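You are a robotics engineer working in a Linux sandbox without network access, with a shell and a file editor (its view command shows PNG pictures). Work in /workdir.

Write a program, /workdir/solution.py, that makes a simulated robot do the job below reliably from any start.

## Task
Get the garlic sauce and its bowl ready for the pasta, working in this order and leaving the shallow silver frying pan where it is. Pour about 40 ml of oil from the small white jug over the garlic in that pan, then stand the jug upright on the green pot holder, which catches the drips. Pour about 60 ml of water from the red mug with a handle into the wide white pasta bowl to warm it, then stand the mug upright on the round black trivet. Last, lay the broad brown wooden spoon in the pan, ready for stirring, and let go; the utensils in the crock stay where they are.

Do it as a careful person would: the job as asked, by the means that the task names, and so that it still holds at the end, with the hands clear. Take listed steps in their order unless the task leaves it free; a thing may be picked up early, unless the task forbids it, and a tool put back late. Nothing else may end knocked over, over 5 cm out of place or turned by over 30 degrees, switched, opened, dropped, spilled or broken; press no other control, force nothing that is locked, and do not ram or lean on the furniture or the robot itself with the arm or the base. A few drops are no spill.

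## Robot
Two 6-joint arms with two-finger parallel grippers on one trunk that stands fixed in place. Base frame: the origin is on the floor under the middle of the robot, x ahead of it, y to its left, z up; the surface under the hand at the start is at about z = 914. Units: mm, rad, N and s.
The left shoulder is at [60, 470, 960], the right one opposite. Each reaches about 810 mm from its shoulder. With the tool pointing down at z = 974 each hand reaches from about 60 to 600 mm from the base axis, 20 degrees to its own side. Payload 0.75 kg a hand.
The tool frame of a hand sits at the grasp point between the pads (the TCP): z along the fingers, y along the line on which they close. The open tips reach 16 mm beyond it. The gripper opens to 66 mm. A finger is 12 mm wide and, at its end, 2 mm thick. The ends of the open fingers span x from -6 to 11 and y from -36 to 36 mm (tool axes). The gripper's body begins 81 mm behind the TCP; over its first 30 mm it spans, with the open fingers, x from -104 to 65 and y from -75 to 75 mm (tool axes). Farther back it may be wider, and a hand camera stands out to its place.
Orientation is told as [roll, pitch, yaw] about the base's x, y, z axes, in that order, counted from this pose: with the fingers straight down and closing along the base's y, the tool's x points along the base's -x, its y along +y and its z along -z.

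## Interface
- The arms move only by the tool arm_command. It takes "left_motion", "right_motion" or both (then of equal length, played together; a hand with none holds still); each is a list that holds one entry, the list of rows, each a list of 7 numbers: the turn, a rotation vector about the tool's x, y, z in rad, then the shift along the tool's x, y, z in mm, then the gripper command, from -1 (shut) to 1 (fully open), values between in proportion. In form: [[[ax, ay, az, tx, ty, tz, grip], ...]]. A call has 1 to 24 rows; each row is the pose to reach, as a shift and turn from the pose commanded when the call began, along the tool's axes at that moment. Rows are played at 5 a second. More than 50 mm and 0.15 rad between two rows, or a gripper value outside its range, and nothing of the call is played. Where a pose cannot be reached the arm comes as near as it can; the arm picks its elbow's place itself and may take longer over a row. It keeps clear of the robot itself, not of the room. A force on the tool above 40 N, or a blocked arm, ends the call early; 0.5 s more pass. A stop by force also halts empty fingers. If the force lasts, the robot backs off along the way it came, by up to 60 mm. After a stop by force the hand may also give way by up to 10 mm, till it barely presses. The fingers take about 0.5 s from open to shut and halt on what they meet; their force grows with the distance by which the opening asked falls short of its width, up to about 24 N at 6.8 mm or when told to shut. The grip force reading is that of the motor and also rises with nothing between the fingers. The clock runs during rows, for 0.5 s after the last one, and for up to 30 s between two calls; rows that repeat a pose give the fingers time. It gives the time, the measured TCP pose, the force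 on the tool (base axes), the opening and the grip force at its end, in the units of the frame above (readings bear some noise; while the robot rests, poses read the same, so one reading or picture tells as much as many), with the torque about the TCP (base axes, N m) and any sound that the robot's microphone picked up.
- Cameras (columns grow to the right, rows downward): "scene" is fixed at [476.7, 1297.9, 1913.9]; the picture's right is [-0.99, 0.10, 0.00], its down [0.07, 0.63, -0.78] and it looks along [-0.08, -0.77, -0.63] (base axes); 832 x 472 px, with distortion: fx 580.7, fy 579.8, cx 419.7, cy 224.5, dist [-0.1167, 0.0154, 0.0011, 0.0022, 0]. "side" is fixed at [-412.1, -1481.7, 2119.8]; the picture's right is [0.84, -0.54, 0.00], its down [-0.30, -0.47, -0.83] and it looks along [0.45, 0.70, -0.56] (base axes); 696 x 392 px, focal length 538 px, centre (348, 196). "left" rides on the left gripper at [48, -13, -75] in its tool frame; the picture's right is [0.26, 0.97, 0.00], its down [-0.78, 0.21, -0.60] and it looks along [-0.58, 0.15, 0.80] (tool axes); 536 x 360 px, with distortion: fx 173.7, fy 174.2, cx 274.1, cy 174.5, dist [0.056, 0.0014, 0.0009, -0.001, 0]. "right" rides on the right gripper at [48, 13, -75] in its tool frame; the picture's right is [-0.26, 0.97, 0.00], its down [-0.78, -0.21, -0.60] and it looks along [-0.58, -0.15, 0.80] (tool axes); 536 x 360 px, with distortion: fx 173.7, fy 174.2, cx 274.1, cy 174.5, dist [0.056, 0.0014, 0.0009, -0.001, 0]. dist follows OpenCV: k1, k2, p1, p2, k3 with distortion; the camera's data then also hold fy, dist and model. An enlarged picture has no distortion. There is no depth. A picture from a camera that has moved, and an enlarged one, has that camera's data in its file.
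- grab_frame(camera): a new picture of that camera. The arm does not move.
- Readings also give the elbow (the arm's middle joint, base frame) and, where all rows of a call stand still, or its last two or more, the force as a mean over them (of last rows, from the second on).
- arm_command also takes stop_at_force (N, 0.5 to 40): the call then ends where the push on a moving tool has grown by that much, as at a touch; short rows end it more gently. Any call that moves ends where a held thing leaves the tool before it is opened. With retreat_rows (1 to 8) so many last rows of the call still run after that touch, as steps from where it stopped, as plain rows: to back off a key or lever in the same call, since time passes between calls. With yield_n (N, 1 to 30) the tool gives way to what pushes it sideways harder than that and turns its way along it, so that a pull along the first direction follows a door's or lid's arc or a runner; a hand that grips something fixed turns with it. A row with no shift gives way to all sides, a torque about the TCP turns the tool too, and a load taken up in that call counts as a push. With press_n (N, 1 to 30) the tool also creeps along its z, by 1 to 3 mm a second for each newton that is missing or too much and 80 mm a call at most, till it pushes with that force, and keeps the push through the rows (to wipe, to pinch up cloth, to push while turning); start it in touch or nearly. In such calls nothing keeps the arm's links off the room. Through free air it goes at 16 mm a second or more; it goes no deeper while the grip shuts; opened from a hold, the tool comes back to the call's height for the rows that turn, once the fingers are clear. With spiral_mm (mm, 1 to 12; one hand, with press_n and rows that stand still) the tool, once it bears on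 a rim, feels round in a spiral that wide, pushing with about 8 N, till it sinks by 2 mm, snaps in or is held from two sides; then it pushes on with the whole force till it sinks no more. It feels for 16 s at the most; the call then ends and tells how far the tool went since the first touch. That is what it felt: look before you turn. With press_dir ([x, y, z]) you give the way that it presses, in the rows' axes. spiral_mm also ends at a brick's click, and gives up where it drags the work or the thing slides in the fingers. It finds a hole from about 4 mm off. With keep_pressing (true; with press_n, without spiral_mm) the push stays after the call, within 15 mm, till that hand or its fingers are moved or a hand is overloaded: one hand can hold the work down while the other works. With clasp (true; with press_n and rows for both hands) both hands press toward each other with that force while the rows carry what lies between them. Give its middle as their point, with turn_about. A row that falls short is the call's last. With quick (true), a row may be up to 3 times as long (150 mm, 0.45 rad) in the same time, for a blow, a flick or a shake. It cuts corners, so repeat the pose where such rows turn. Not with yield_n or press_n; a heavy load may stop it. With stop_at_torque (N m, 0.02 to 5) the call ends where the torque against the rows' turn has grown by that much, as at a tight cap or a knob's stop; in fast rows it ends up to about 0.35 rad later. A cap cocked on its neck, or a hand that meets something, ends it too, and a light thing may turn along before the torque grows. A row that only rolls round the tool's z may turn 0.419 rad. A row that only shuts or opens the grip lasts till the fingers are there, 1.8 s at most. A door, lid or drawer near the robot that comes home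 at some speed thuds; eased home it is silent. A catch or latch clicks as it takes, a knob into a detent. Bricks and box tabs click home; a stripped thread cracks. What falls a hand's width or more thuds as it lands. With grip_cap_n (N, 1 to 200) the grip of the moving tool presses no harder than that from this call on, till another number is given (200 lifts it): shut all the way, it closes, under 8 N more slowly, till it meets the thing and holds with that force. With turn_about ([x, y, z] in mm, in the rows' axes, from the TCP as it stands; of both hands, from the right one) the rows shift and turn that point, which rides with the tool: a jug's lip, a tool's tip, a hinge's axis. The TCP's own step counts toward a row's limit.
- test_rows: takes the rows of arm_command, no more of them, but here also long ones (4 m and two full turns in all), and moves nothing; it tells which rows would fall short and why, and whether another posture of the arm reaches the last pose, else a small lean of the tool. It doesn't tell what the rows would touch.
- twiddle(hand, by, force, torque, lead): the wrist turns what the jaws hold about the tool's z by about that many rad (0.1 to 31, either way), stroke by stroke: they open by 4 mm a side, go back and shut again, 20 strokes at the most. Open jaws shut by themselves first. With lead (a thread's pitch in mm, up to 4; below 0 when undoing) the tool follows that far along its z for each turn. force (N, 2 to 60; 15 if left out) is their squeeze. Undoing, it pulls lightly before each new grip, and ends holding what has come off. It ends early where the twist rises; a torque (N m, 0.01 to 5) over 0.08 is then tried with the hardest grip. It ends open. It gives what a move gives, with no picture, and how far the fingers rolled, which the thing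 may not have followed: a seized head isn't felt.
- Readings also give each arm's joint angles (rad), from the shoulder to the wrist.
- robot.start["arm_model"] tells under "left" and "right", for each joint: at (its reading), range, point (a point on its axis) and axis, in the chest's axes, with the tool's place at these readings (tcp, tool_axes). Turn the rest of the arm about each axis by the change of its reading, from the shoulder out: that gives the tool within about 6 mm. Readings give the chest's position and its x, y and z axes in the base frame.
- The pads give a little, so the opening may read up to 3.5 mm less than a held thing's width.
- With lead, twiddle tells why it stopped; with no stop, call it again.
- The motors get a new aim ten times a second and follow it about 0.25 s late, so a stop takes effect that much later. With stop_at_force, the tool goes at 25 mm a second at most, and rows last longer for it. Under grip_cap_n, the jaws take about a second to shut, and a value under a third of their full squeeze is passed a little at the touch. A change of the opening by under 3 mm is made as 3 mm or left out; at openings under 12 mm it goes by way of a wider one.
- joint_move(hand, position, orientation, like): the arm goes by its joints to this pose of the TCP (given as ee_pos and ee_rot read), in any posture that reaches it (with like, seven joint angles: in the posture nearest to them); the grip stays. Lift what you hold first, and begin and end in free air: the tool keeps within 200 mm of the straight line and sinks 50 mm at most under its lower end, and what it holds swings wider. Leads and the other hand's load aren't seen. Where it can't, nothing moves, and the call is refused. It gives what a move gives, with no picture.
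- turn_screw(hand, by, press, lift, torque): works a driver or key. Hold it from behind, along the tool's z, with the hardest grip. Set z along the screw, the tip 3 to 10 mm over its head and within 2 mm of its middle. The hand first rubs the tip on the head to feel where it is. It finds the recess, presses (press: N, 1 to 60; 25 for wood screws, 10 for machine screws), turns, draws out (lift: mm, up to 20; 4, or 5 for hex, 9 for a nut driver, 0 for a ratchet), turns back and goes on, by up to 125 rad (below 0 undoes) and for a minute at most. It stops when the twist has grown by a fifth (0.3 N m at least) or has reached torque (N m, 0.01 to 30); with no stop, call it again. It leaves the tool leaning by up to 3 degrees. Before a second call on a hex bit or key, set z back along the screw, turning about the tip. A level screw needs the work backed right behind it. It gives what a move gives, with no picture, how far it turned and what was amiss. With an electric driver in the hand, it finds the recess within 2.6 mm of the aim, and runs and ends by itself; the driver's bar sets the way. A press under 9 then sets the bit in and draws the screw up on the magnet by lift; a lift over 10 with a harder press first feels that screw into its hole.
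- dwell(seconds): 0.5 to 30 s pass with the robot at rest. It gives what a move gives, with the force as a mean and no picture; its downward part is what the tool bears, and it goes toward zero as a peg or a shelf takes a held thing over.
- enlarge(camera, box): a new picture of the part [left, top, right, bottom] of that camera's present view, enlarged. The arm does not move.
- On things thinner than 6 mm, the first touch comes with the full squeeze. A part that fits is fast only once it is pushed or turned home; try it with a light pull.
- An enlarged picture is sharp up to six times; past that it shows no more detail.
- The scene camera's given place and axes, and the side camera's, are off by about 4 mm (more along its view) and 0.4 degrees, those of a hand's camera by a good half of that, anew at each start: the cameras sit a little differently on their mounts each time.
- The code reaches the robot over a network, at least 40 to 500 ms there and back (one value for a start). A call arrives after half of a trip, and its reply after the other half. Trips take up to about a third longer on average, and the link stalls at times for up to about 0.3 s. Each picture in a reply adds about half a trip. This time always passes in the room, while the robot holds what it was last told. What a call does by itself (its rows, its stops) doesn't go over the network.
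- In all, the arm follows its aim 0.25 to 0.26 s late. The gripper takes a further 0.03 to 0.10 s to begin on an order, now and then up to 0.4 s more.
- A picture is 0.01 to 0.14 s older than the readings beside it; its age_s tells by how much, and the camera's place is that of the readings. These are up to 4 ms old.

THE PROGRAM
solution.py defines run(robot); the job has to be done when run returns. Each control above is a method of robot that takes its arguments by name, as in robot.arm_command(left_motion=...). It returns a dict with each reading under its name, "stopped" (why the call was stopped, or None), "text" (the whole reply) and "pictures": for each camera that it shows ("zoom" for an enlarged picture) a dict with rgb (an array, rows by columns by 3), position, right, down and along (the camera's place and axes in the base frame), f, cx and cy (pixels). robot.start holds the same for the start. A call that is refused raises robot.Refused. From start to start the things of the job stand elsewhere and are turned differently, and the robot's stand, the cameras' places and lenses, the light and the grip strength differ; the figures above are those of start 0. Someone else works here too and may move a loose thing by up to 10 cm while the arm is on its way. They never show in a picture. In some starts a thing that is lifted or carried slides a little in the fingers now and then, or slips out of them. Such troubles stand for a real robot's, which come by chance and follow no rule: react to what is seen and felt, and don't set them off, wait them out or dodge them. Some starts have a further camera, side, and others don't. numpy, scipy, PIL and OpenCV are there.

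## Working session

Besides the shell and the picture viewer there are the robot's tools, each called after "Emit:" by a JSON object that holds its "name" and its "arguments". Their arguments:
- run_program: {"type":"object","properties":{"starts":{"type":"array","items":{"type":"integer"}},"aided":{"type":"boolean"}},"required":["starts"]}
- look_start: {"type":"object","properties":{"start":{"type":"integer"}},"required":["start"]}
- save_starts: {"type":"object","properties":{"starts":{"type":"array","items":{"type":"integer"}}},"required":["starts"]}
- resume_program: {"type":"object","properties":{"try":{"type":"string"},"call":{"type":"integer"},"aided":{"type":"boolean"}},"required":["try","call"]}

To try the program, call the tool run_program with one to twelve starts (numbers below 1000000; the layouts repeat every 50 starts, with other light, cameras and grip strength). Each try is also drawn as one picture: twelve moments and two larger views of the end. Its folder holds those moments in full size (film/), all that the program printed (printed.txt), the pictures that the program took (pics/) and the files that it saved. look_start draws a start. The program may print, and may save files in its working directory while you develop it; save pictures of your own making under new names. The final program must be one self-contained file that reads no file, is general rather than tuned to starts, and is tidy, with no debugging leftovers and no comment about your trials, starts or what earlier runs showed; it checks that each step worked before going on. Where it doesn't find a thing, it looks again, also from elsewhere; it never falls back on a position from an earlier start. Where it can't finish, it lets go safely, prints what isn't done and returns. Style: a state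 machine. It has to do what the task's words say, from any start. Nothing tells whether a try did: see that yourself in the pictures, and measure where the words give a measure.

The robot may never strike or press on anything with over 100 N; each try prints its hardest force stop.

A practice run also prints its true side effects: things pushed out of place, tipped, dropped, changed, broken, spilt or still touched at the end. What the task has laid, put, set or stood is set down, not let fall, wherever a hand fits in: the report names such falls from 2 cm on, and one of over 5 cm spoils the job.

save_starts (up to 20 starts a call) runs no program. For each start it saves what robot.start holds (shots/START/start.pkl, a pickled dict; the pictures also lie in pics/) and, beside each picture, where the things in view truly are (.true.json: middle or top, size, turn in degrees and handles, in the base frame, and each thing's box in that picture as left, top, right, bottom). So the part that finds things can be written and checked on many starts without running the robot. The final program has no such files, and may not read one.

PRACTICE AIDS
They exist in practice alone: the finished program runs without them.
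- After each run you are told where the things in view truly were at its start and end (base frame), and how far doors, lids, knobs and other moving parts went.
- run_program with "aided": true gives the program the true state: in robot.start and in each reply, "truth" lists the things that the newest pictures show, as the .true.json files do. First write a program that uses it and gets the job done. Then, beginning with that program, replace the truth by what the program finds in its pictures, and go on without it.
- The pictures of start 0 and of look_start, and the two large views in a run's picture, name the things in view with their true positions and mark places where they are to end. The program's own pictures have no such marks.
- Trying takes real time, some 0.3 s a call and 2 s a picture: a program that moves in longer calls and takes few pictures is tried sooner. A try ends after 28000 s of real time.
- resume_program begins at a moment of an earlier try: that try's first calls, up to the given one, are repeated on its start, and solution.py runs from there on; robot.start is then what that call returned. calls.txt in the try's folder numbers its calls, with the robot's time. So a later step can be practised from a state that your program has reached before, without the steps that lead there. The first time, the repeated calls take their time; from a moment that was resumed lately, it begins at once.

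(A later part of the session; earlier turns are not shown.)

View /workdir/viz/a.png

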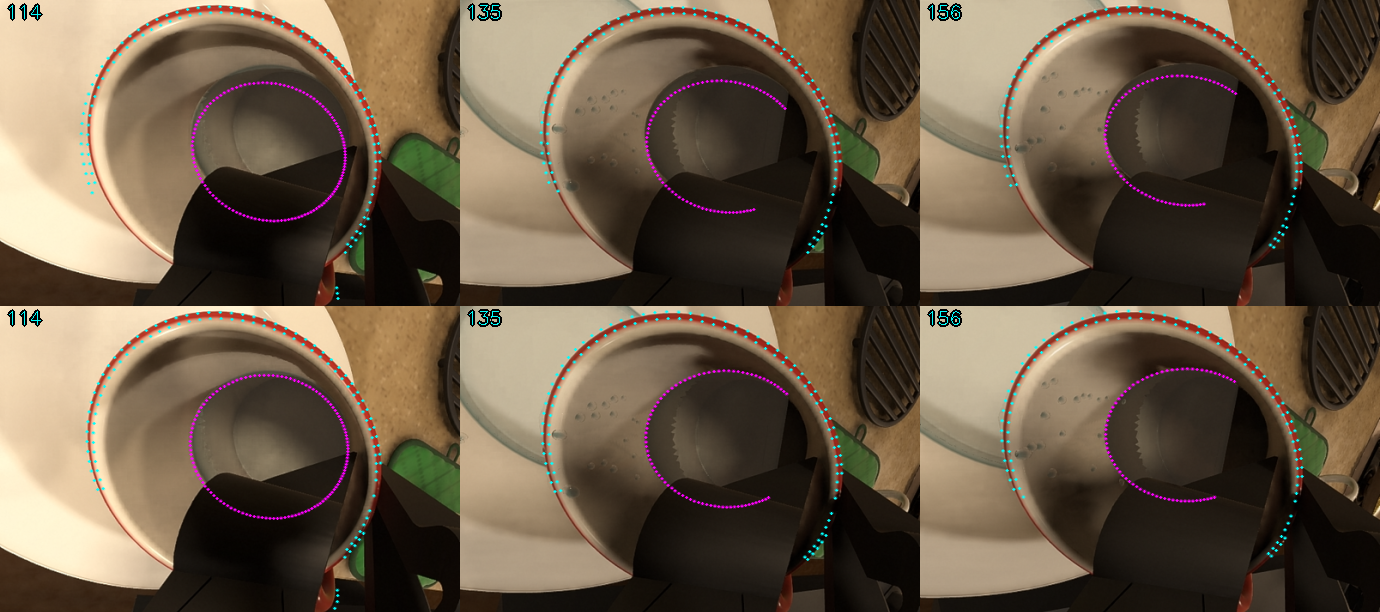

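```bash
cd /workdir; ls; md5sum solution.py final_064.py dev/final_064.py 2>/dev/null; wc -l solution.py; cat dev/t108.py
```

```text
dev
final_064.py
pics
runs
shots
solution.py
src
src_029
src_038
src_040
src_045
src_050
src_055
src_057
src_060
src_062
src_063
src_064
start0
viz
6666f3aa6b19edc07ebb11c48b17a485  solution.py
6666f3aa6b19edc07ebb11c48b17a485  final_064.py
2125 solution.py
from t99 import *
import json,re
def P(f):
    d=json.load(open(f[:-4]+'.json')); d['rgb']=cv2.imread(f)[...,::-1].copy(); return Picture(d)
B={40:(448,593),41:(377,672),42:(440,550),43:(500,597),44:(390,550),45:(432,609),46:(440,600),47:(422,621),48:(443,566),49:(382,676)}
ims=[]
for s,c in B.items():
    d=f'/workdir/runs/064_start{s}'
    p=P(sorted(glob.glob(d+'/pics/*scene.png'))[-1])
    F=bowl(p,c); r,h,dd,sc=disc(p,F)
    print(s,'disc r %.1f h %.0f s %.2f'%(r,h,sc),re.findall(r'About (\d+)',open(d+'/printed.txt').read()))
    u=p.project(np.array([(x,y,930.) for x in (270,720) for y in (-260,c[1]+130)])); a,b=np.clip([u.min(0)-[0,15],u.max(0)],0,p.size).astype(int)
    ims.append(label(cv2.resize(p.rgb[a[1]:b[1],a[0]:b[0]],(320,440),interpolation=cv2.INTER_CUBIC),str(s)))
save('a.png',grid(ims,5))
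```

```bash
cd /workdir/dev; sed -e 's/^B=.*/B={500:(392,549),501:(360,678),502:(559,560),503:(408,608),504:(420,600),505:(416,565),506:(396,633),507:(442,632),508:(433,637),509:(367,651)}/' -e 's/064_start/065_start/' t108.py > t108b.py; python3 t108b.py; ls ../runs | tail -25
```

```text
500 disc r 55.3 h 15 s 0.03 ['39', '57']
501 disc r 56.2 h 8 s 0.10 ['39', '60']
502 disc r 55.9 h 13 s 0.09 ['41', '62']
503 disc r 55.9 h 12 s 0.10 ['39', '60']
504 disc r 44.1 h 20 s 0.00 []
505 disc r 56.0 h 13 s 0.03 ['40', '58']
506 disc r 55.6 h 12 s 0.12 ['37', '59']
507 disc r 55.9 h 13 s 0.15 ['41', '60']
508 disc r 56.0 h 13 s 0.09 ['40', '61']
509 disc r 55.8 h 13 s 0.08 ['39', '58']
063_start234
064_start40
064_start41
064_start42
064_start43
064_start44
064_start45
064_start46
064_start47
064_start48
064_start49
065_start500
065_start501
065_start502
065_start503
065_start504
065_start505
065_start506
065_start507
065_start508
065_start509
066_start46
066_start5
066_start7
066_start9
```

View /workdir/viz/a.png

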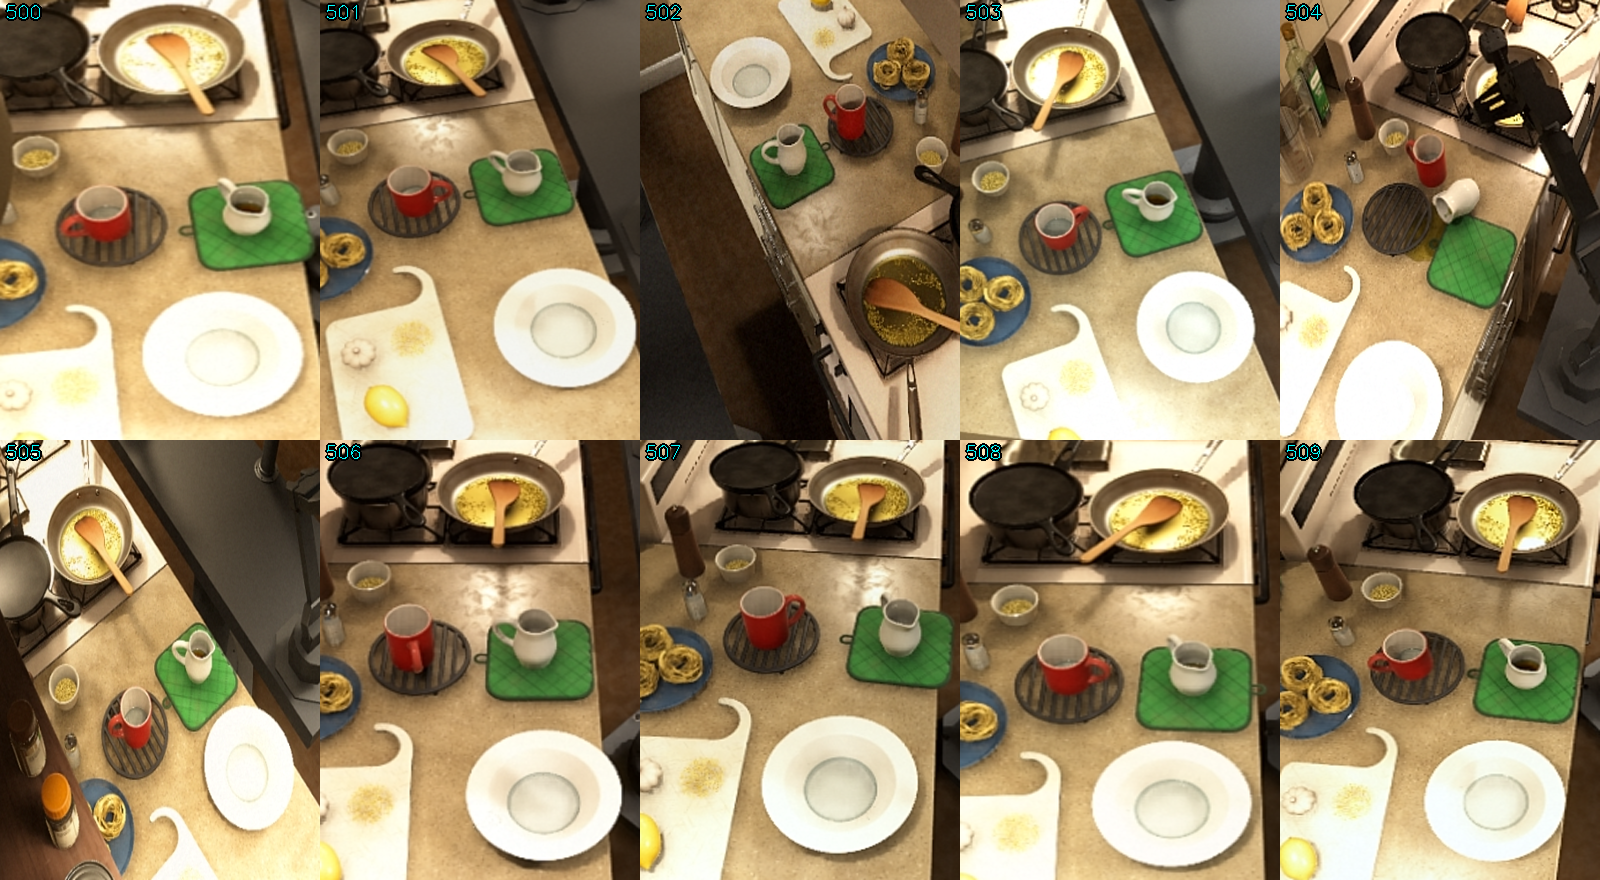

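```bash
cd /workdir; ls src; wc -l src/*; cat dev/final.sh; cat src/i_program.py
```

```text
a_geometry.py
b_pictures.py
c_shapes.py
d_search.py
e_arm.py
f_plan.py
g_kitchen.py
h_cook.py
i_program.py
   183 src/a_geometry.py
   225 src/b_pictures.py
   224 src/c_shapes.py
   195 src/d_search.py
   248 src/e_arm.py
   330 src/f_plan.py
   128 src/g_kitchen.py
   307 src/h_cook.py
   305 src/i_program.py
  2145 total
#!/bin/sh
# builds the final program: no hook, no notes
cd /workdir; cat src/[a-y]_*.py | grep -v '^ *note(' > ${1:-solution.py}; python3 dev/chk.py ${1:-solution.py} 1
python3 - ${1:-solution.py} <<'PY'
import ast,sys
src=open(sys.argv[1]).read(); tree=ast.parse(src)
for f in ast.walk(tree):
    if isinstance(f,ast.FunctionDef):
        st={n.id for n in ast.walk(f) if isinstance(n,ast.Name) and isinstance(n.ctx,ast.Store)}|{a.arg for a in f.args.args}
        ld={n.id for n in ast.walk(f) if isinstance(n,ast.Name) and isinstance(n.ctx,ast.Load)}
        u=st-ld-{'_','self'}
        if u: print('unused in',f.name,u)
L=src.split('\n'); print(len(L),'lines; long:',[(i+1,len(l)) for i,l in enumerate(L) if len(l)>130])
PY
# ---------------------------------------------------------------- the state machine

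class State(Enum):
    CALIBRATE = auto()
    SURVEY = auto()
    PLAN = auto()
    APPROACH = auto()
    TAKE = auto()
    CARRY = auto()
    GAUGE = auto()
    POUR = auto()
    PLACE = auto()
    RECOVER = auto()
    GIVE_UP = auto()
    END = auto()


@dataclass
class Dose:
    """A pour, and what is known of it so far. All but `amount` are volumes as the gauge reads them."""
    liquid: str
    target: Dish
    amount: float
    scale: float                # ml for each unit of the gauge
    usual: float                # the filling to expect
    clings: float               # what stays in the vessel beyond its capacity
    full: np.ndarray = None     # the readings before the first round
    capacity: float = None      # that which the last round went down to, if it ran to its end
    poured: float = 0.0
    rounds: int = 0
    checked: bool = True        # whether the gauge was read after the last round

    @property
    def missing(self):
        return self.amount / self.scale - self.poured

    @property
    def left(self):
        return self.usual if self.full is None else self.full.mean() - self.poured

    @property
    def done(self):
        return self.checked and (self.missing < 0.07 * self.amount or self.rounds > 4)

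    def begin_round(self):
        """The capacity to go down to. Each round aims a little short, since too much can't be taken back."""
        self.capacity, self.checked, self.rounds = None, False, self.rounds + 1
        return self.left - 0.88 * self.missing - self.clings

    def end_round(self, capacity):
        self.capacity, self.poured = capacity, max(self.poured, self.full.mean() - capacity - self.clings)

    def read(self, readings):
        """Take in what the gauge shows. The reckoning from the tilt counts as one more reading."""
        seen, self.checked = np.isfinite(readings), True
        if self.full is None:
            self.full = np.where(seen, readings, np.median(readings[seen]) if seen.any() else self.usual)
        elif self.capacity is not None:
            differences = (self.full - readings)[seen]
            self.poured = np.median([*differences[abs(differences - self.poured) < 22], self.poured])
            self.clings = self.left - self.capacity
        elif seen.any() and self.rounds:
            self.poured = max(self.poured, np.median((self.full - readings)[seen]))


@dataclass
class Job:
    """What is to be done with one thing, and the arm on its side."""
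    thing: object
    side: str
    goal: Dish
    dose: Dose = None
    placed: bool = False    # whether the thing was set down gently after it was last taken

    @property
    def pours(self):
        return self.dose is not None and not self.dose.done


class Program:
    PATIENCE = 10    # troubles and changes of plan, for each job
    TIME = 2000      # seconds, after which the work is broken off

    def __init__(self, robot):
        self.cook, self.troubles = Cook(robot), (Trouble, robot.Refused)
        self.arms, self.kitchen, self.places = self.cook.arms, self.cook.kitchen, self.cook.places
        self.jobs = [Job(JUG, "left", HOLDER, Dose("oil", PAN, 40, scale=0.92, usual=88, clings=3)),
                     Job(MUG, "left", TRIVET, Dose("water", BOWL, 60, scale=0.975, usual=105, clings=6)),
                     Job(SPOON, "right", PAN)]
        self.job, self.leg, self.calibrated, self.setbacks = self.jobs[0], None, set(), Counter()

    def run(self):
        state = State.CALIBRATE
        while state is not State.END:
            note("STATE", state.name, self.job.thing.name)
            try:
                state = getattr(self, state.name.lower())()
            except self.troubles as trouble:
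                print(f"{state.name}: {trouble}")
                state = self.again(State.RECOVER, getattr(trouble, "weight", 1))
            if self.cook.link.readings["t"] > self.TIME and state not in (State.PLACE, State.END):
                state = State.GIVE_UP
        self.report()

    def report(self):
        for job in self.jobs:
            dose = job.dose
            if dose and dose.missing > 0.2 * dose.amount:
                print(f"Not done: about {dose.missing:.0f} ml of {dose.liquid} are missing in the {dose.target.name}.")
            if not self.is_on_goal(job):
                print(f"Not done: the {job.thing.name} is not known to rest on the {job.goal.name}.")

    def again(self, state, weight=1):
        self.setbacks[self.job.thing] += weight
        return state if self.setbacks[self.job.thing] <= self.PATIENCE else State.GIVE_UP

    @property
    def arm(self):
        """The arm of the present leg."""
        return self.leg.planner.arm if self.leg else self.arms[self.job.side]

    def is_on_goal(self, job):
        if job.thing not in self.places or job.goal not in self.places or self.arm.load and self.arm.load.thing is job.thing:
            return False
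        place, goal = self.places[job.thing], self.places[job.goal]
        return apart(place, goal) < (55 if isinstance(job.thing, Vessel) else job.goal.reach)

    def is_done(self, job):
        return not job.pours and job.placed and self.is_on_goal(job)

    def has_moved(self, dish):
        return self.kitchen.has_moved(dish, self.kitchen.views() + [self.arm.overview()])

    # the states

    def calibrate(self):
        """Learn each arm's errors while the other is parked."""
        self.arms["right"].swing(PARK)
        for side, arm in self.arms.items():
            if side not in self.calibrated:
                self.cook.calibrate(arm)
                self.calibrated.add(side)
        return State.SURVEY

    def survey(self):
        """With the arms out of the way, see where the things are, and take up the first job that is open."""
        self.park()
        views = self.kitchen.views()
        for shape in (PAN, BOWL, TRIVET, HOLDER, MUG, JUG):
            side = "right" if shape is PAN else "left"
            if shape in self.places:
                self.kitchen.has_moved(shape, views)
            elif not self.kitchen.find(shape, views, worktop(side)):
                self.cook.search(shape, side)
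                self.park()
        open_jobs = [job for job in self.jobs if not self.is_done(job)]
        if not open_jobs:
            return State.END
        self.job, self.leg = open_jobs[0], None
        if self.job.thing not in self.places:
            self.cook.search(self.job.thing, self.job.side)
        return State.SURVEY if self.is_done(self.job) else State.PLAN

    def plan(self):
        """Choose the next leg. A thing that has slid too far in the fingers for the job is put down, to be taken anew."""
        job, load = self.job, self.arm.load
        goals = self.kitchen.goals(job.thing, job.goal, job.side)
        pouring = (job.dose.target, self.places[job.dose.target], POUR_TILTS) if job.pours else None
        leg = self.cheapest_leg(goals, pouring) if not load or load.firm else None
        leg = leg or self.way_out()
        if leg.planner.arm is not self.arm:
            self.park()
        self.leg = leg
        return State.CARRY if load else State.APPROACH

    def approach(self):
        planned = self.places[self.job.thing]
        self.cook.approach(self.leg)
        change = difference(planned, self.places[self.job.thing])
        as_planned = norm(change[:3]) < (0.15 if isinstance(self.job.thing, Vessel) else 0.05) and norm(change[3:]) < 18
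        return State.TAKE if as_planned else self.again(State.PLAN)

    def take(self):
        """Take the thing up. If it can't be carried safely so, it is only drawn out or put back, to be taken anew."""
        thing, self.job.placed = self.job.thing, False
        place, choosy = self.places[thing], self.setbacks[thing] < self.PATIENCE / 2
        self.cook.take(self.leg)
        if self.leg.place is None or choosy and self.cook.is_awkward(self.arm) and can_slide(thing, place):
            self.cook.draw_out(self.leg.planner)
            return self.again(State.SURVEY)
        slid = self.cook.lift(self.leg.planner) > 11 and isinstance(thing, Vessel)
        if not self.arm.load.firm or choosy and slid:
            self.leg = self.leg._replace(pour=None, place=self.places[thing])
            return State.PLACE
        return State.PLAN

    def carry(self):
        """Carry the thing to where it pours or is set down, and make sure that its destination is still there."""
        job, leg = self.job, self.leg
        end, short = (tilted(job.thing, leg.pour, 0.0), 0) if leg.pour else (leg.place, LIFT)
        self.cook.carry(leg.planner, end, short)
        if self.has_moved(job.dose.target if leg.pour else job.goal):
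            return self.again(State.PLAN)
        return State.GAUGE if leg.pour else State.PLACE

    def gauge(self):
        dose = self.job.dose
        readings = self.cook.gauge(self.arm, self.leg.pour, dose.left, 30 if dose.capacity is None else 10)
        dose.read(readings)
        note("DOSE", readings, dose.poured, dose.clings)
        if not dose.done:
            return State.POUR
        print(f"About {dose.scale * dose.poured:.0f} ml of {dose.liquid} were poured into the {dose.target.name}.")
        self.cook.tip_back(self.arm)
        return State.PLAN

    def pour(self):
        dose = self.job.dose
        if self.has_moved(dose.target):
            raise Trouble(f"the {dose.target.name} has been moved")
        dose.end_round(self.cook.pour_down_to(self.arm, self.leg.pour, dose.begin_round()))
        return State.GAUGE

    def place(self):
        (self.cook.set_down if isinstance(self.job.thing, Vessel) else self.cook.lay_down)(self.arm, self.leg.place)
        self.job.placed = True
        self.cook.look_at(self.arm, self.job.thing, 12)
        return State.SURVEY if self.is_done(self.job) else self.again(State.SURVEY)

    def recover(self):
        """Get back to a state from which to plan anew: the thing level in the hand, or the hands empty and clear."""
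        if len(self.calibrated) < len(self.arms):
            return State.CALIBRATE
        if self.cook.holds(self.arm):
            self.cook.steady(self.leg.planner)
            return State.PLAN
        if self.arm.load:
            self.places.pop(self.job.thing, None)
        self.cook.back_off(self.arm)
        return State.SURVEY

    def give_up(self):
        """Put back what is still in the hand, or else set it down where it is, and clear the hands."""
        arm = self.arm
        for step in (self.put_back, self.put_back, self.put_down, self.put_down):
            with suppress(*self.troubles):
                if self.cook.holds(arm):
                    step(arm)
        with suppress(*self.troubles):
            if not self.cook.holds(arm):
                self.cook.back_off(arm)
                self.park()
        return State.END

    # shared steps

    def cheapest_leg(self, goals, pouring):
        """Narrower margins and changes of grasp are for when nothing else will do."""
        thing, load = self.job.thing, self.arm.load
        blocks, rests = self.kitchen.blocks(thing), self.kitchen.rests(thing)
        start, held = (self.arm.carried, inv(load.in_tool)) if load else (self.places[thing], None)
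        arms = sorted(self.arms.values(), key=lambda arm: arm is not self.arm)
        least, best = np.inf, None
        for care, regrasps in ((1, 0), (0.5, 0), (0, 0), (1, 1), (0.5, 1), (0, 1), (-0.5, 0), (-0.5, 1)):
            penalty = (3 if load else 6) * (1 - care)
            if penalty + 7 * regrasps + 4 < least and (len(rests.frames) or not regrasps):
                planners = [Planner(arm, thing, blocks, care) for arm in arms[:1 + regrasps]]
                cost, leg = next_leg(planners, start, goals, rests if regrasps else NOWHERE, pouring, held)
                note("plan", care, regrasps, cost, describe(leg))
                if cost + penalty < least:
                    least, best = cost + penalty, leg
        return best

    def way_out(self):
        """A leg that leaves the held thing where it was taken from, or else on its goal. With empty hands, a mere grasp."""
        job, load, place = self.job, self.arm.load, self.places[self.job.thing]
        goals = self.kitchen.goals(job.thing, job.goal, job.side) if load else NOWHERE
        frames = np.concatenate([place[None], goals.frames])
        stands = Stands(frames, np.r_[0, goals.costs + 10 * job.pours] + apart(frames, self.arm.carried if load else place) / 30)
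        leg = (load or can_slide(job.thing, place)) and self.cheapest_leg(stands, None)
        if not leg:
            if not load:
                del self.places[job.thing]
            raise Trouble(f"no way was found for the {job.thing.name}")
        return leg if load else leg._replace(place=None)

    def put_back(self, arm):
        self.cook.steady(self.leg.planner)
        self.leg = self.way_out()
        self.cook.carry(self.leg.planner, self.leg.place, LIFT)
        self.cook.lower(arm, self.leg.place)
        self.cook.back_off(arm)

    def put_down(self, arm):
        frame = level(self.job.thing, arm.carried)
        self.cook.lower(arm, shifted(frame, -15 * Z), frame[2, 3] - PLATE)
        self.cook.back_off(arm)

    def park(self):
        for arm in self.arms.values():
            self.cook.travel(arm, PARK)


def run(robot):
    Program(robot).run()
```

```bash
cd /workdir; grep -n "class Dose" -A 150 solution.py | head -260
```

```text
1842:class Dose:
1843-    """A pour, and what is known of it so far. All but `amount` are volumes as the gauge reads them."""
1844-    liquid: str
1845-    target: Dish
1846-    amount: float
1847-    scale: float                # ml for each unit of the gauge
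1848-    usual: float                # the filling to expect
1849-    clings: float               # what stays in the vessel beyond its capacity
1850-    full: np.ndarray = None     # the readings before the first round
1851-    capacity: float = None      # that which the last round went down to, if it ran to its end
1852-    poured: float = 0.0
1853-    rounds: int = 0
1854-    checked: bool = True        # whether the gauge was read after the last round
1855-
1856-    @property
1857-    def missing(self):
1858-        return self.amount / self.scale - self.poured
1859-
1860-    @property
1861-    def left(self):
1862-        return self.usual if self.full is None else self.full.mean() - self.poured
1863-
1864-    @property
1865-    def done(self):
1866-        return self.checked and (self.missing < 0.07 * self.amount or self.rounds > 4)
1867-
1868-    def begin_round(self):
1869-        """The capacity to go down to. Each round aims a little short, since too much can't be taken back."""
1870-        self.capacity, self.checked, self.rounds = None, False, self.rounds + 1
1871-        return self.left - 0.88 * self.missing - self.clings
1872-
1873-    def end_round(self, capacity):
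1874-        self.capacity, self.poured = capacity, max(self.poured, self.full.mean() - capacity - self.clings)
1875-
1876-    def read(self, readings):
1877-        """Take in what the gauge shows. The reckoning from the tilt counts as one more reading."""
1878-        seen, self.checked = np.isfinite(readings), True
1879-        if self.full is None:
1880-            self.full = np.where(seen, readings, np.median(readings[seen]) if seen.any() else self.usual)
1881-        elif self.capacity is not None:
1882-            differences = (self.full - readings)[seen]
1883-            self.poured = np.median([*differences[abs(differences - self.poured) < 22], self.poured])
1884-            self.clings = self.left - self.capacity
1885-        elif seen.any() and self.rounds:
1886-            self.poured = max(self.poured, np.median((self.full - readings)[seen]))
1887-
1888-
1889-@dataclass
1890-class Job:
1891-    """What is to be done with one thing, and the arm on its side."""
1892-    thing: object
1893-    side: str
1894-    goal: Dish
1895-    dose: Dose = None
1896-    placed: bool = False    # whether the thing was set down gently after it was last taken
1897-
1898-    @property
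1899-    def pours(self):
1900-        return self.dose is not None and not self.dose.done
1901-
1902-
1903-class Program:
1904-    PATIENCE = 10    # troubles and changes of plan, for each job
1905-    TIME = 2000      # seconds, after which the work is broken off
1906-
1907-    def __init__(self, robot):
1908-        self.cook, self.troubles = Cook(robot), (Trouble, robot.Refused)
1909-        self.arms, self.kitchen, self.places = self.cook.arms, self.cook.kitchen, self.cook.places
1910-        self.jobs = [Job(JUG, "left", HOLDER, Dose("oil", PAN, 40, scale=0.92, usual=88, clings=3)),
1911-                     Job(MUG, "left", TRIVET, Dose("water", BOWL, 60, scale=0.975, usual=105, clings=6)),
1912-                     Job(SPOON, "right", PAN)]
1913-        self.job, self.leg, self.calibrated, self.setbacks = self.jobs[0], None, set(), Counter()
1914-
1915-    def run(self):
1916-        state = State.CALIBRATE
1917-        while state is not State.END:
1918-            try:
1919-                state = getattr(self, state.name.lower())()
1920-            except self.troubles as trouble:
1921-                print(f"{state.name}: {trouble}")
1922-                state = self.again(State.RECOVER, getattr(trouble, "weight", 1))
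1923-            if self.cook.link.readings["t"] > self.TIME and state not in (State.PLACE, State.END):
1924-                state = State.GIVE_UP
1925-        self.report()
1926-
1927-    def report(self):
1928-        for job in self.jobs:
1929-            dose = job.dose
1930-            if dose and dose.missing > 0.2 * dose.amount:
1931-                print(f"Not done: about {dose.missing:.0f} ml of {dose.liquid} are missing in the {dose.target.name}.")
1932-            if not self.is_on_goal(job):
1933-                print(f"Not done: the {job.thing.name} is not known to rest on the {job.goal.name}.")
1934-
1935-    def again(self, state, weight=1):
1936-        self.setbacks[self.job.thing] += weight
1937-        return state if self.setbacks[self.job.thing] <= self.PATIENCE else State.GIVE_UP
1938-
1939-    @property
1940-    def arm(self):
1941-        """The arm of the present leg."""
1942-        return self.leg.planner.arm if self.leg else self.arms[self.job.side]
1943-
1944-    def is_on_goal(self, job):
1945-        if job.thing not in self.places or job.goal not in self.places or self.arm.load and self.arm.load.thing is job.thing:
1946-            return False
1947-        place, goal = self.places[job.thing], self.places[job.goal]
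1948-        return apart(place, goal) < (55 if isinstance(job.thing, Vessel) else job.goal.reach)
1949-
1950-    def is_done(self, job):
1951-        return not job.pours and job.placed and self.is_on_goal(job)
1952-
1953-    def has_moved(self, dish):
1954-        return self.kitchen.has_moved(dish, self.kitchen.views() + [self.arm.overview()])
1955-
1956-    # the states
1957-
1958-    def calibrate(self):
1959-        """Learn each arm's errors while the other is parked."""
1960-        self.arms["right"].swing(PARK)
1961-        for side, arm in self.arms.items():
1962-            if side not in self.calibrated:
1963-                self.cook.calibrate(arm)
1964-                self.calibrated.add(side)
1965-        return State.SURVEY
1966-
1967-    def survey(self):
1968-        """With the arms out of the way, see where the things are, and take up the first job that is open."""
1969-        self.park()
1970-        views = self.kitchen.views()
1971-        for shape in (PAN, BOWL, TRIVET, HOLDER, MUG, JUG):
1972-            side = "right" if shape is PAN else "left"
1973-            if shape in self.places:
1974-                self.kitchen.has_moved(shape, views)
1975-            elif not self.kitchen.find(shape, views, worktop(side)):
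1976-                self.cook.search(shape, side)
1977-                self.park()
1978-        open_jobs = [job for job in self.jobs if not self.is_done(job)]
1979-        if not open_jobs:
1980-            return State.END
1981-        self.job, self.leg = open_jobs[0], None
1982-        if self.job.thing not in self.places:
1983-            self.cook.search(self.job.thing, self.job.side)
1984-        return State.SURVEY if self.is_done(self.job) else State.PLAN
1985-
1986-    def plan(self):
1987-        """Choose the next leg. A thing that has slid too far in the fingers for the job is put down, to be taken anew."""
1988-        job, load = self.job, self.arm.load
1989-        goals = self.kitchen.goals(job.thing, job.goal, job.side)
1990-        pouring = (job.dose.target, self.places[job.dose.target], POUR_TILTS) if job.pours else None
1991-        leg = self.cheapest_leg(goals, pouring) if not load or load.firm else None
1992-        leg = leg or self.way_out()
```

```bash
cd /workdir; cat src/h_cook.py
```

```text
# ---------------------------------------------------------------- skills

# Postures, as joint angles: out of the way, five views that set all joints differently, and views over the worktop.
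PARK = np.array([-1.5, -0.6, 1.7, 0, 1.7, 0])
VIEWS = np.array([[0.1, -0.45, 1.55, 0, 1.4, 0], [0.75, -0.3, 1.35, 0.6, 1.75, 1.3], [0.65, -0.3, 1.35, -0.6, 1.75, -1.5],
                  [0.5, -0.45, 1.6, 0.1, 1.1, 2.9], [0.9, -0.25, 1.45, -0.3, 1.0, -2.6]])
LOOKOUTS = np.array([[waist, -0.1, 1.25, 0, bend, 0] for bend in (1.5, 1.95) for waist in (0.1, 0.65, -0.45, 1.05)])
LOW_LOOKOUT = np.array([-0.92, 2.32, 0, 0.78, 0])    # all joints but the waist
POUR_TILTS = (1.02, 1.47)
LIFT = 45


class Cook:
    """What the robot can do. Each skill raises Trouble if it does not work out."""

    def __init__(self, robot):
        self.link = Link(robot)
        self.arms = {side: Arm(self.link, side) for side in SHOULDER}
        self.kitchen = Kitchen(self.link, self.arms)
        self.places, self.searches = self.kitchen.places, Counter()
        self.tipped = None    # the pour along whose path the held vessel is tilted, and how it lay in the hand at first

    # with empty hands

    def calibrate(self, arm):
        arm.line_views.clear()
        pictures = []
        for joints in VIEWS:
            arm.swing(joints)
            pictures.append(arm.picture())
            arm.sight_lines(pictures[-1])
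        arm.sight_fingertips(pictures)
        arm.search_errors()
        arm.swing(PARK)

    def travel(self, arm, joints):
        """Swing to a posture, by way of high ones if the direct way is not free."""
        def high(posture):
            return np.r_[posture[0], -0.45, 1.45, posture[3], min(posture[4], 1.7), posture[5]]

        start, blocks = arm.joints, self.kitchen.blocks()
        if abs(joints - start).max() < 0.06:
            return
        for way in ([joints], [high(joints), joints], [high(start), joints], [high(start), high(joints), joints]):
            postures = np.concatenate([np.linspace(a, b, 30) for a, b in zip([start] + way, way)])
            free = arm_clearance(arm.side, postures, arm.tool_at(postures), blocks)
            if (free > np.minimum(35, np.where(np.arange(len(free)) < len(free) / 2, free[0], free[-1]) - 3)).all():
                break
        for posture in way:
            arm.swing(posture)

    def back_off(self, arm):
        """Let go of whatever is between the fingers, and draw them out from among the things."""
        arm.load, self.tipped = None, None
        if arm.grip == -1 and arm.gap > 2:
            arm.set_grip(max(arm.gap + 10, Vessel.opening), 5)
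        for height in (70, 45):
            if arm.tool[2, 3] < COUNTER + 160 and arm.joints_for(hover(arm.tool, height))[1] > 0:
                return arm.go(hover(arm.tool, height), mm=8)

    def search(self, shape, side):
        """Look for a thing with the hand's camera and the fixed ones. Each search begins at another lookout."""
        arm = self.arms[side]
        self.searches[shape] += 1
        for joints in np.roll(LOOKOUTS, 1 - self.searches[shape], axis=0):
            self.travel(arm, joints)
            if arm.grip < 1:
                arm.set_grip(66)
            views = [arm.overview()] + ([] if isinstance(shape, Utensil) else self.kitchen.views())
            if self.kitchen.find(shape, views, worktop(side)):
                return self.look_across(arm, shape) if isinstance(shape, Utensil) else None
        raise NotFound(f"the {shape.name} was not found")

    def look_across(self, arm, utensil):
        """Measure how a utensil is rolled, which shows well only from low down."""
        place = self.places[utensil]
        self.travel(arm, np.r_[MIRROR[arm.side] * bearing(place[:3, 3] - SHOULDER[arm.side]), LOW_LOOKOUT])
        picture = arm.picture(apply(place, utensil.grown(30)))
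        rolls = np.add.outer([0, np.pi], [0, 0.25, -0.25, 0.5, -0.5]).ravel()
        fit = fit_utensil(picture, utensil, place @ pose(spin(X, rolls)), 10)
        note("across", utensil.name, "support %.2f" % fit.support, "shift", difference(place, fit.pose) * [57, 57, 57, 1, 1, 1], fit.pose[:3, 2], picture=picture, shape=utensil, frame=fit.pose)
        if fit.support > utensil.least_support:
            self.places[utensil] = fit.pose

    def look_at(self, arm, thing, doubt):
        """Measure a resting thing with the hand's camera; its pose as seen from this hand."""
        place, tool = self.places[thing], arm.tool
        picture = arm.picture(apply(place, thing.hull))
        if isinstance(thing, Utensil):
            fit = fit_utensil(picture, thing, [place, place @ pose(spin(X, np.pi))][:1 + (doubt > 8)], doubt)
        elif doubt > 8:
            fit = recognise(picture, thing, place, 0.03, doubt)
        else:
            fit = fit_shape(picture, thing, place, np.diag([0.012, 0.012, 0.05, doubt, doubt, 0.7 * doubt]))
        note("look", thing.name, "support %.2f" % fit.support, "shift", difference(place, fit.pose) * [57, 57, 57, 1, 1, 1], picture=picture, shape=thing, frame=fit.pose)
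        if fit.support < thing.least_support:
            del self.places[thing]
            raise Trouble(f"the {thing.name} is not where it was")
        if isinstance(thing, Vessel):
            arm.sight(picture, fit.pose, upright(fit.pose, place[2, 3]), [0.02, 0.02, 1, 50, 50, 3])
        seen = arm.tool @ inv(tool) @ fit.pose
        self.places[thing] = upright(seen, place[2, 3]) if isinstance(thing, Vessel) else seen
        return seen

    def approach(self, leg):
        planner, tool = leg.planner, self.places[leg.planner.thing] @ leg.grasp
        heights = [h for h in (130, 105, 80) if planner.margin(np.array([[hover(tool, h), hover(tool)]]))[0] > 0] + [55]
        self.travel(planner.arm, planner.arm.joints_for(hover(tool, heights[0] + 8))[0])
        self.look_at(planner.arm, planner.thing, 12)

    def take(self, leg):
        """Steer the fingers to the grasp by sight, and shut them."""
        arm, thing = leg.planner.arm, leg.planner.thing
        seen = self.places[thing]
        arm.set_grip(thing.opening)
        for height in (50, 0) if isinstance(thing, Vessel) else (50, 22, 0):
            for _ in range(4):
                aim = hover(seen @ leg.grasp, height)
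                arm.go(aim, mm=12)
                may_touch = isinstance(thing, Utensil) and not height    # the tips may stand on what it lies on
                arm.settle(hover(aim, max((arm.tool - aim)[2, 3], 0) * may_touch))
                seen = self.look_at(arm, thing, 4)
                miss = difference(np.eye(4), inv(arm.tool) @ hover(seen @ leg.grasp, height))
                note("miss", miss * [57, 57, 57, 1, 1, 1], self.link.readings[arm.side + "_contact_force"])
                distance = norm(miss[3:] * [1, 1, 0.5])
                if distance < 2.5 + height / 30 and norm(miss[:3]) < 0.035:
                    break
        if distance > thing.play:
            raise Trouble(f"the fingers did not get round the {thing.name}")
        arm.set_grip(0, 5)
        note("gap", arm.gap)
        arm.load = Load(thing, inv(arm.tool) @ seen)
        if not thing.gaps[0] < arm.gap < thing.gaps[1] or not self.feel(arm):
            arm.load = None
            del self.places[thing]
            raise Trouble(f"the fingers missed the {thing.name}")

    # with a load

    @staticmethod
    def holds(arm):
        return arm.load is not None and arm.gap > 1.5

    @staticmethod
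    def on_edge(arm):
        """Whether a utensil has rolled so that the pads hold its faces. It is safe there, but the camera can't measure it."""
        return isinstance(arm.load.thing, Utensil) and arm.gap < 14

    def feel(self, arm):
        """Measure how the held thing lies in the fingers; whether the picture shows a firm hold."""
        thing, frame, tool = arm.load.thing, arm.carried, arm.tool
        if not self.holds(arm):
            raise Trouble(f"the {thing.name} slipped out of the fingers")
        if self.on_edge(arm):
            along = unit(arm.load.in_tool[:3, 0] * [1, 0, 1])
            rolled = np.column_stack([along, np.cross(Y, along), Y])
            arm.load = Load(thing, pose(rolled, -rolled @ thing.hold[:3, 3]), True)
            return True
        picture = arm.picture()
        fit = fit_in_hand(picture, thing, frame, tool)
        shown, by_the_brim = fit.support > 0.26, False
        frame = fit.pose if shown else frame
        if shown and isinstance(thing, Vessel):
            close_ups = self.kitchen.views(apply(frame, 1.2 * thing.hull - 0.2 * thing.middle), masked=False)
            frame = fit_from_aside(picture, close_ups, thing, frame, tool)
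            by_the_brim = apply(inv(frame) @ tool, 16 * Z)[2] > thing.height - 9
        note("in hand", "support %.2f" % fit.support, difference(np.eye(4), inv(arm.carried) @ frame)[:3] * 57, difference(fit.pose, frame)[:3] * 57, "tip", apply(inv(frame) @ tool, 7 * Z), "tilt %.1f gap %.1f" % (np.degrees(tilt_of(frame)), arm.gap), picture=picture, shape=thing, frame=frame)
        arm.load = Load(thing, inv(tool) @ frame, shown and not by_the_brim)
        return arm.load.firm

    @staticmethod
    def is_awkward(arm):
        """Whether the fresh hold is unfit for carrying: at the end of the arm's reach, or with a fingertip barely on the edge."""
        thing, grasp = arm.load.thing, inv(arm.load.in_tool)
        if isinstance(thing, Vessel):
            return lever(arm.side, arm.joints) > LONGEST_LEVER or np.pi - tilt_of(grasp) > 0.8
        depths = apply(grasp, [(3, side * arm.gap / 2, 16) for side in (1, -1)])[:, 2] * np.sign(grasp[2, 2])
        note("depths", depths)
        return depths.min() < 5 < np.ptp(depths) and not Cook.on_edge(arm)

    def draw_out(self, planner):
        """Draw the pinched thing into the open and toward the shoulder, and let go of it there."""
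        arm, thing, in_tool, start = planner.arm, planner.thing, planner.arm.load.in_tool, planner.arm.tool
        place, arm.load = self.places.pop(thing), None
        steps = planner.slide(start, place, self.kitchen.stove[0, 3] - FRONT_EDGE)
        note("slide", steps[-1])
        arm.follow(shifted(start, np.vstack([np.linspace(0, steps[0], 4), steps])))
        if isinstance(thing, Vessel):
            self.places[thing] = upright(arm.tool @ in_tool, COUNTER)
        self.back_off(arm)

    def lift(self, planner):
        """Lift the thing gently, square to it and toward the shoulder if the arm is stretched; how far it slid in the fingers."""
        arm, before, pulls = planner.arm, planner.arm.load.in_tool, np.array([0, 15, 30, 50])
        up = arm.carried[:3, 2] * np.sign(arm.carried[2, 2]) if abs(arm.carried[2, 2]) > 0.8 else -arm.tool[:3, 2]
        ends = shifted(arm.tool, LIFT * up + np.outer(pulls, homeward(arm.side, arm.tool[:3, 3])))[:, None]
        margins = planner.margin(ends, ends @ arm.load.in_tool if isinstance(planner.thing, Vessel) else None)
        arm.bear(between(arm.tool, ends[np.argmax(np.minimum(margins, 0.3) - pulls / 1000), 0], 5, 0.1), 0.008)
        self.feel(arm)
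        return norm(apply(arm.load.in_tool - before, planner.thing.middle))

    def carry(self, planner, end, short):
        """Carry the held thing toward a pose, and stop so many mm short of it."""
        arm = planner.arm
        for care in np.arange(2, planner.care - 0.6, -0.5):
            frames = Planner(arm, planner.thing, planner.blocks, care).route(inv(arm.load.in_tool), arm.carried, end)
            if frames is not None:
                far = np.flatnonzero(norm((frames - end)[:, :3, 3], axis=1) >= short)
                arm.bear(frames[:far.max(initial=0) + 1] @ inv(arm.load.in_tool), 0.025)
                return self.feel(arm)
        raise Trouble(f"no way was found for the {planner.thing.name}")

    def tip(self, arm, pour, tilt, speed=0.07):
        """Tilt the held vessel along the pour's path, let it come to rest, and see how it hangs."""
        if not arm.load.firm:
            raise Trouble(f"the {arm.load.thing.name} has slid in the fingers")
        self.tipped = self.tipped or (pour, arm.load.in_tool)
        arm.follow(tilting(arm.load.thing, pour, arm.tool, arm.load.in_tool, tilt, speed))
        self.feel(arm)

    def tip_back(self, arm):
        """Bring the tilted vessel level. If it has slid so that this is out of reach, the hand goes back as it came."""
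        pour, as_it_came = self.tipped
        ways = [tilting(arm.load.thing, pour, arm.tool, in_tool, 0.0, 0.07) for in_tool in (arm.load.in_tool, as_it_came)]
        arm.go(max(ways, key=lambda way: min(arm.joints_for(way)[1].min(), 0)), 48, 0.1)
        self.tipped = None
        self.feel(arm)

    def steady(self, planner):
        """Bring the held thing level and clear of what is under it."""
        arm = planner.arm
        self.feel(arm)
        if self.tipped and tilt_of(arm.carried) > 0.25:
            self.tip_back(arm)
        elif arm.load.firm and arm.carried[2, 3] < COUNTER + (40 if isinstance(arm.load.thing, Vessel) else 75):
            self.lift(planner)
        self.tipped = None

    def gauge(self, arm, pour, expected, doubt):
        """Read the held vessel's filling at the tilts that bring the liquid's edge to each of its marks."""
        vessel, volume, scores = arm.load.thing, expected, []
        inside = vessel.inner_wall(np.array([[30], [vessel.height]]), around(12)).reshape(-1, 3)
        for mark in vessel.marks:
            self.tip(arm, pour, vessel.tilt_for(pour.lip, volume, mark))
            picture = arm.picture(apply(arm.carried, inside))
            scores.append(filling_scores(picture, vessel, arm.carried) * arm.load.firm)
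            readings = read_filling(scores, expected, doubt)
            volume = np.nanmedian(np.r_[readings, volume])
            note("gauge", mark, tilt_of(arm.carried), VOLUMES[scores[-1].argmax()], scores[-1].max(), picture=picture, shape=vessel, frame=arm.carried)
        return readings

    def pour_down_to(self, arm, pour, capacity):
        """Ease the vessel to the tilt at which it has this capacity, as far as the range allows; the capacity reached."""
        vessel, in_tool, tilts = arm.load.thing, arm.load.in_tool, np.linspace(*POUR_TILTS, 40)
        tilt = np.interp(-capacity, [-vessel.capacity(pour.lip, tilt) for tilt in tilts], tilts)
        self.tip(arm, pour, tilt - 0.04, 0.025)
        lag = np.clip(tilt - 0.04 - tilt_of(arm.tool @ in_tool), 0, 0.03)
        self.tip(arm, pour, tilt + lag, 0.025)
        self.link.move("dwell", seconds=3)
        note("PEAK", np.degrees(tilt), np.degrees(tilt_of(arm.carried)), np.degrees(lag))
        return vessel.capacity(pour.lip, np.clip(tilt_of(arm.carried), tilt - 0.04, tilt + 0.04))

    def lower(self, arm, frame, deepest=25):
        """Lower the held thing until it rests, which should be in this pose.

        The soft arm then lags behind its aim, unless the thing is a utensil that pivots in the fingers.
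        """
        tool = frame @ inv(arm.load.in_tool)
        arm.bear(between(arm.tool, shifted(tool, 10 * Z), 5, 0.1), 0.008)
        for depth in np.arange(-7, deepest, 3):
            before = arm.tool[2, 3]
            arm.follow([shifted(tool, -depth * Z)] * 2)
            height = arm.tool[2, 3] - tool[2, 3]
            note("lower", depth, (arm.tool - tool)[:3, 3], self.link.readings[arm.side + "_contact_force"])
            if height + depth > 3.5 + max(height, 0) / 2 and before - arm.tool[2, 3] < 1.5:
                return arm.follow([arm.tool] * 2)
        if isinstance(arm.load.thing, Vessel):
            raise Trouble(f"nothing was felt under the {arm.load.thing.name}")

    def set_down(self, arm, frame):
        """Stand the held vessel down. If it hangs askew, it is levelled only once the edge of its foot is down."""
        vessel, hanging = arm.load.thing, arm.carried
        if tilt_of(hanging) > 0.08:
            edge = polar(vessel.profile(0), bearing(-hanging[2, :3]))
            arm.bear(between(arm.tool, shifted(arm.tool, apply(frame, edge) - apply(hanging, edge)), 5, 0.1), 0.008)
        self.lower(arm, frame)
        self.feel(arm)
        if tilt_of(arm.carried) > 0.15:
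            raise Trouble(f"the {vessel.name} does not stand level")
        self.places[vessel] = upright(arm.carried, frame[2, 3])
        self.back_off(arm)

    def lay_down(self, arm, frame):
        """Lay the held utensil down: by feel if it is on edge, else by sight. It may roll flat as it touches."""
        utensil, tool = arm.load.thing, frame @ inv(arm.load.in_tool)
        if self.on_edge(arm):
            self.lower(arm, shifted(frame, 15 * Z), 45)
        else:
            arm.go(shifted(tool, 8 * Z), mm=5)
            with suppress(Trouble):
                arm.go([shifted(tool, -2 * Z)] * 3, mm=3)
        note("laid", (arm.tool - tool)[:3, 3], arm.gap)
        flat = frame @ pose(spin(X, -np.arctan2(frame[2, 1], frame[2, 2])))
        self.places[utensil] = shifted(flat, -28 * abs(frame[2, 1]) * Z)
        self.back_off(arm)
```

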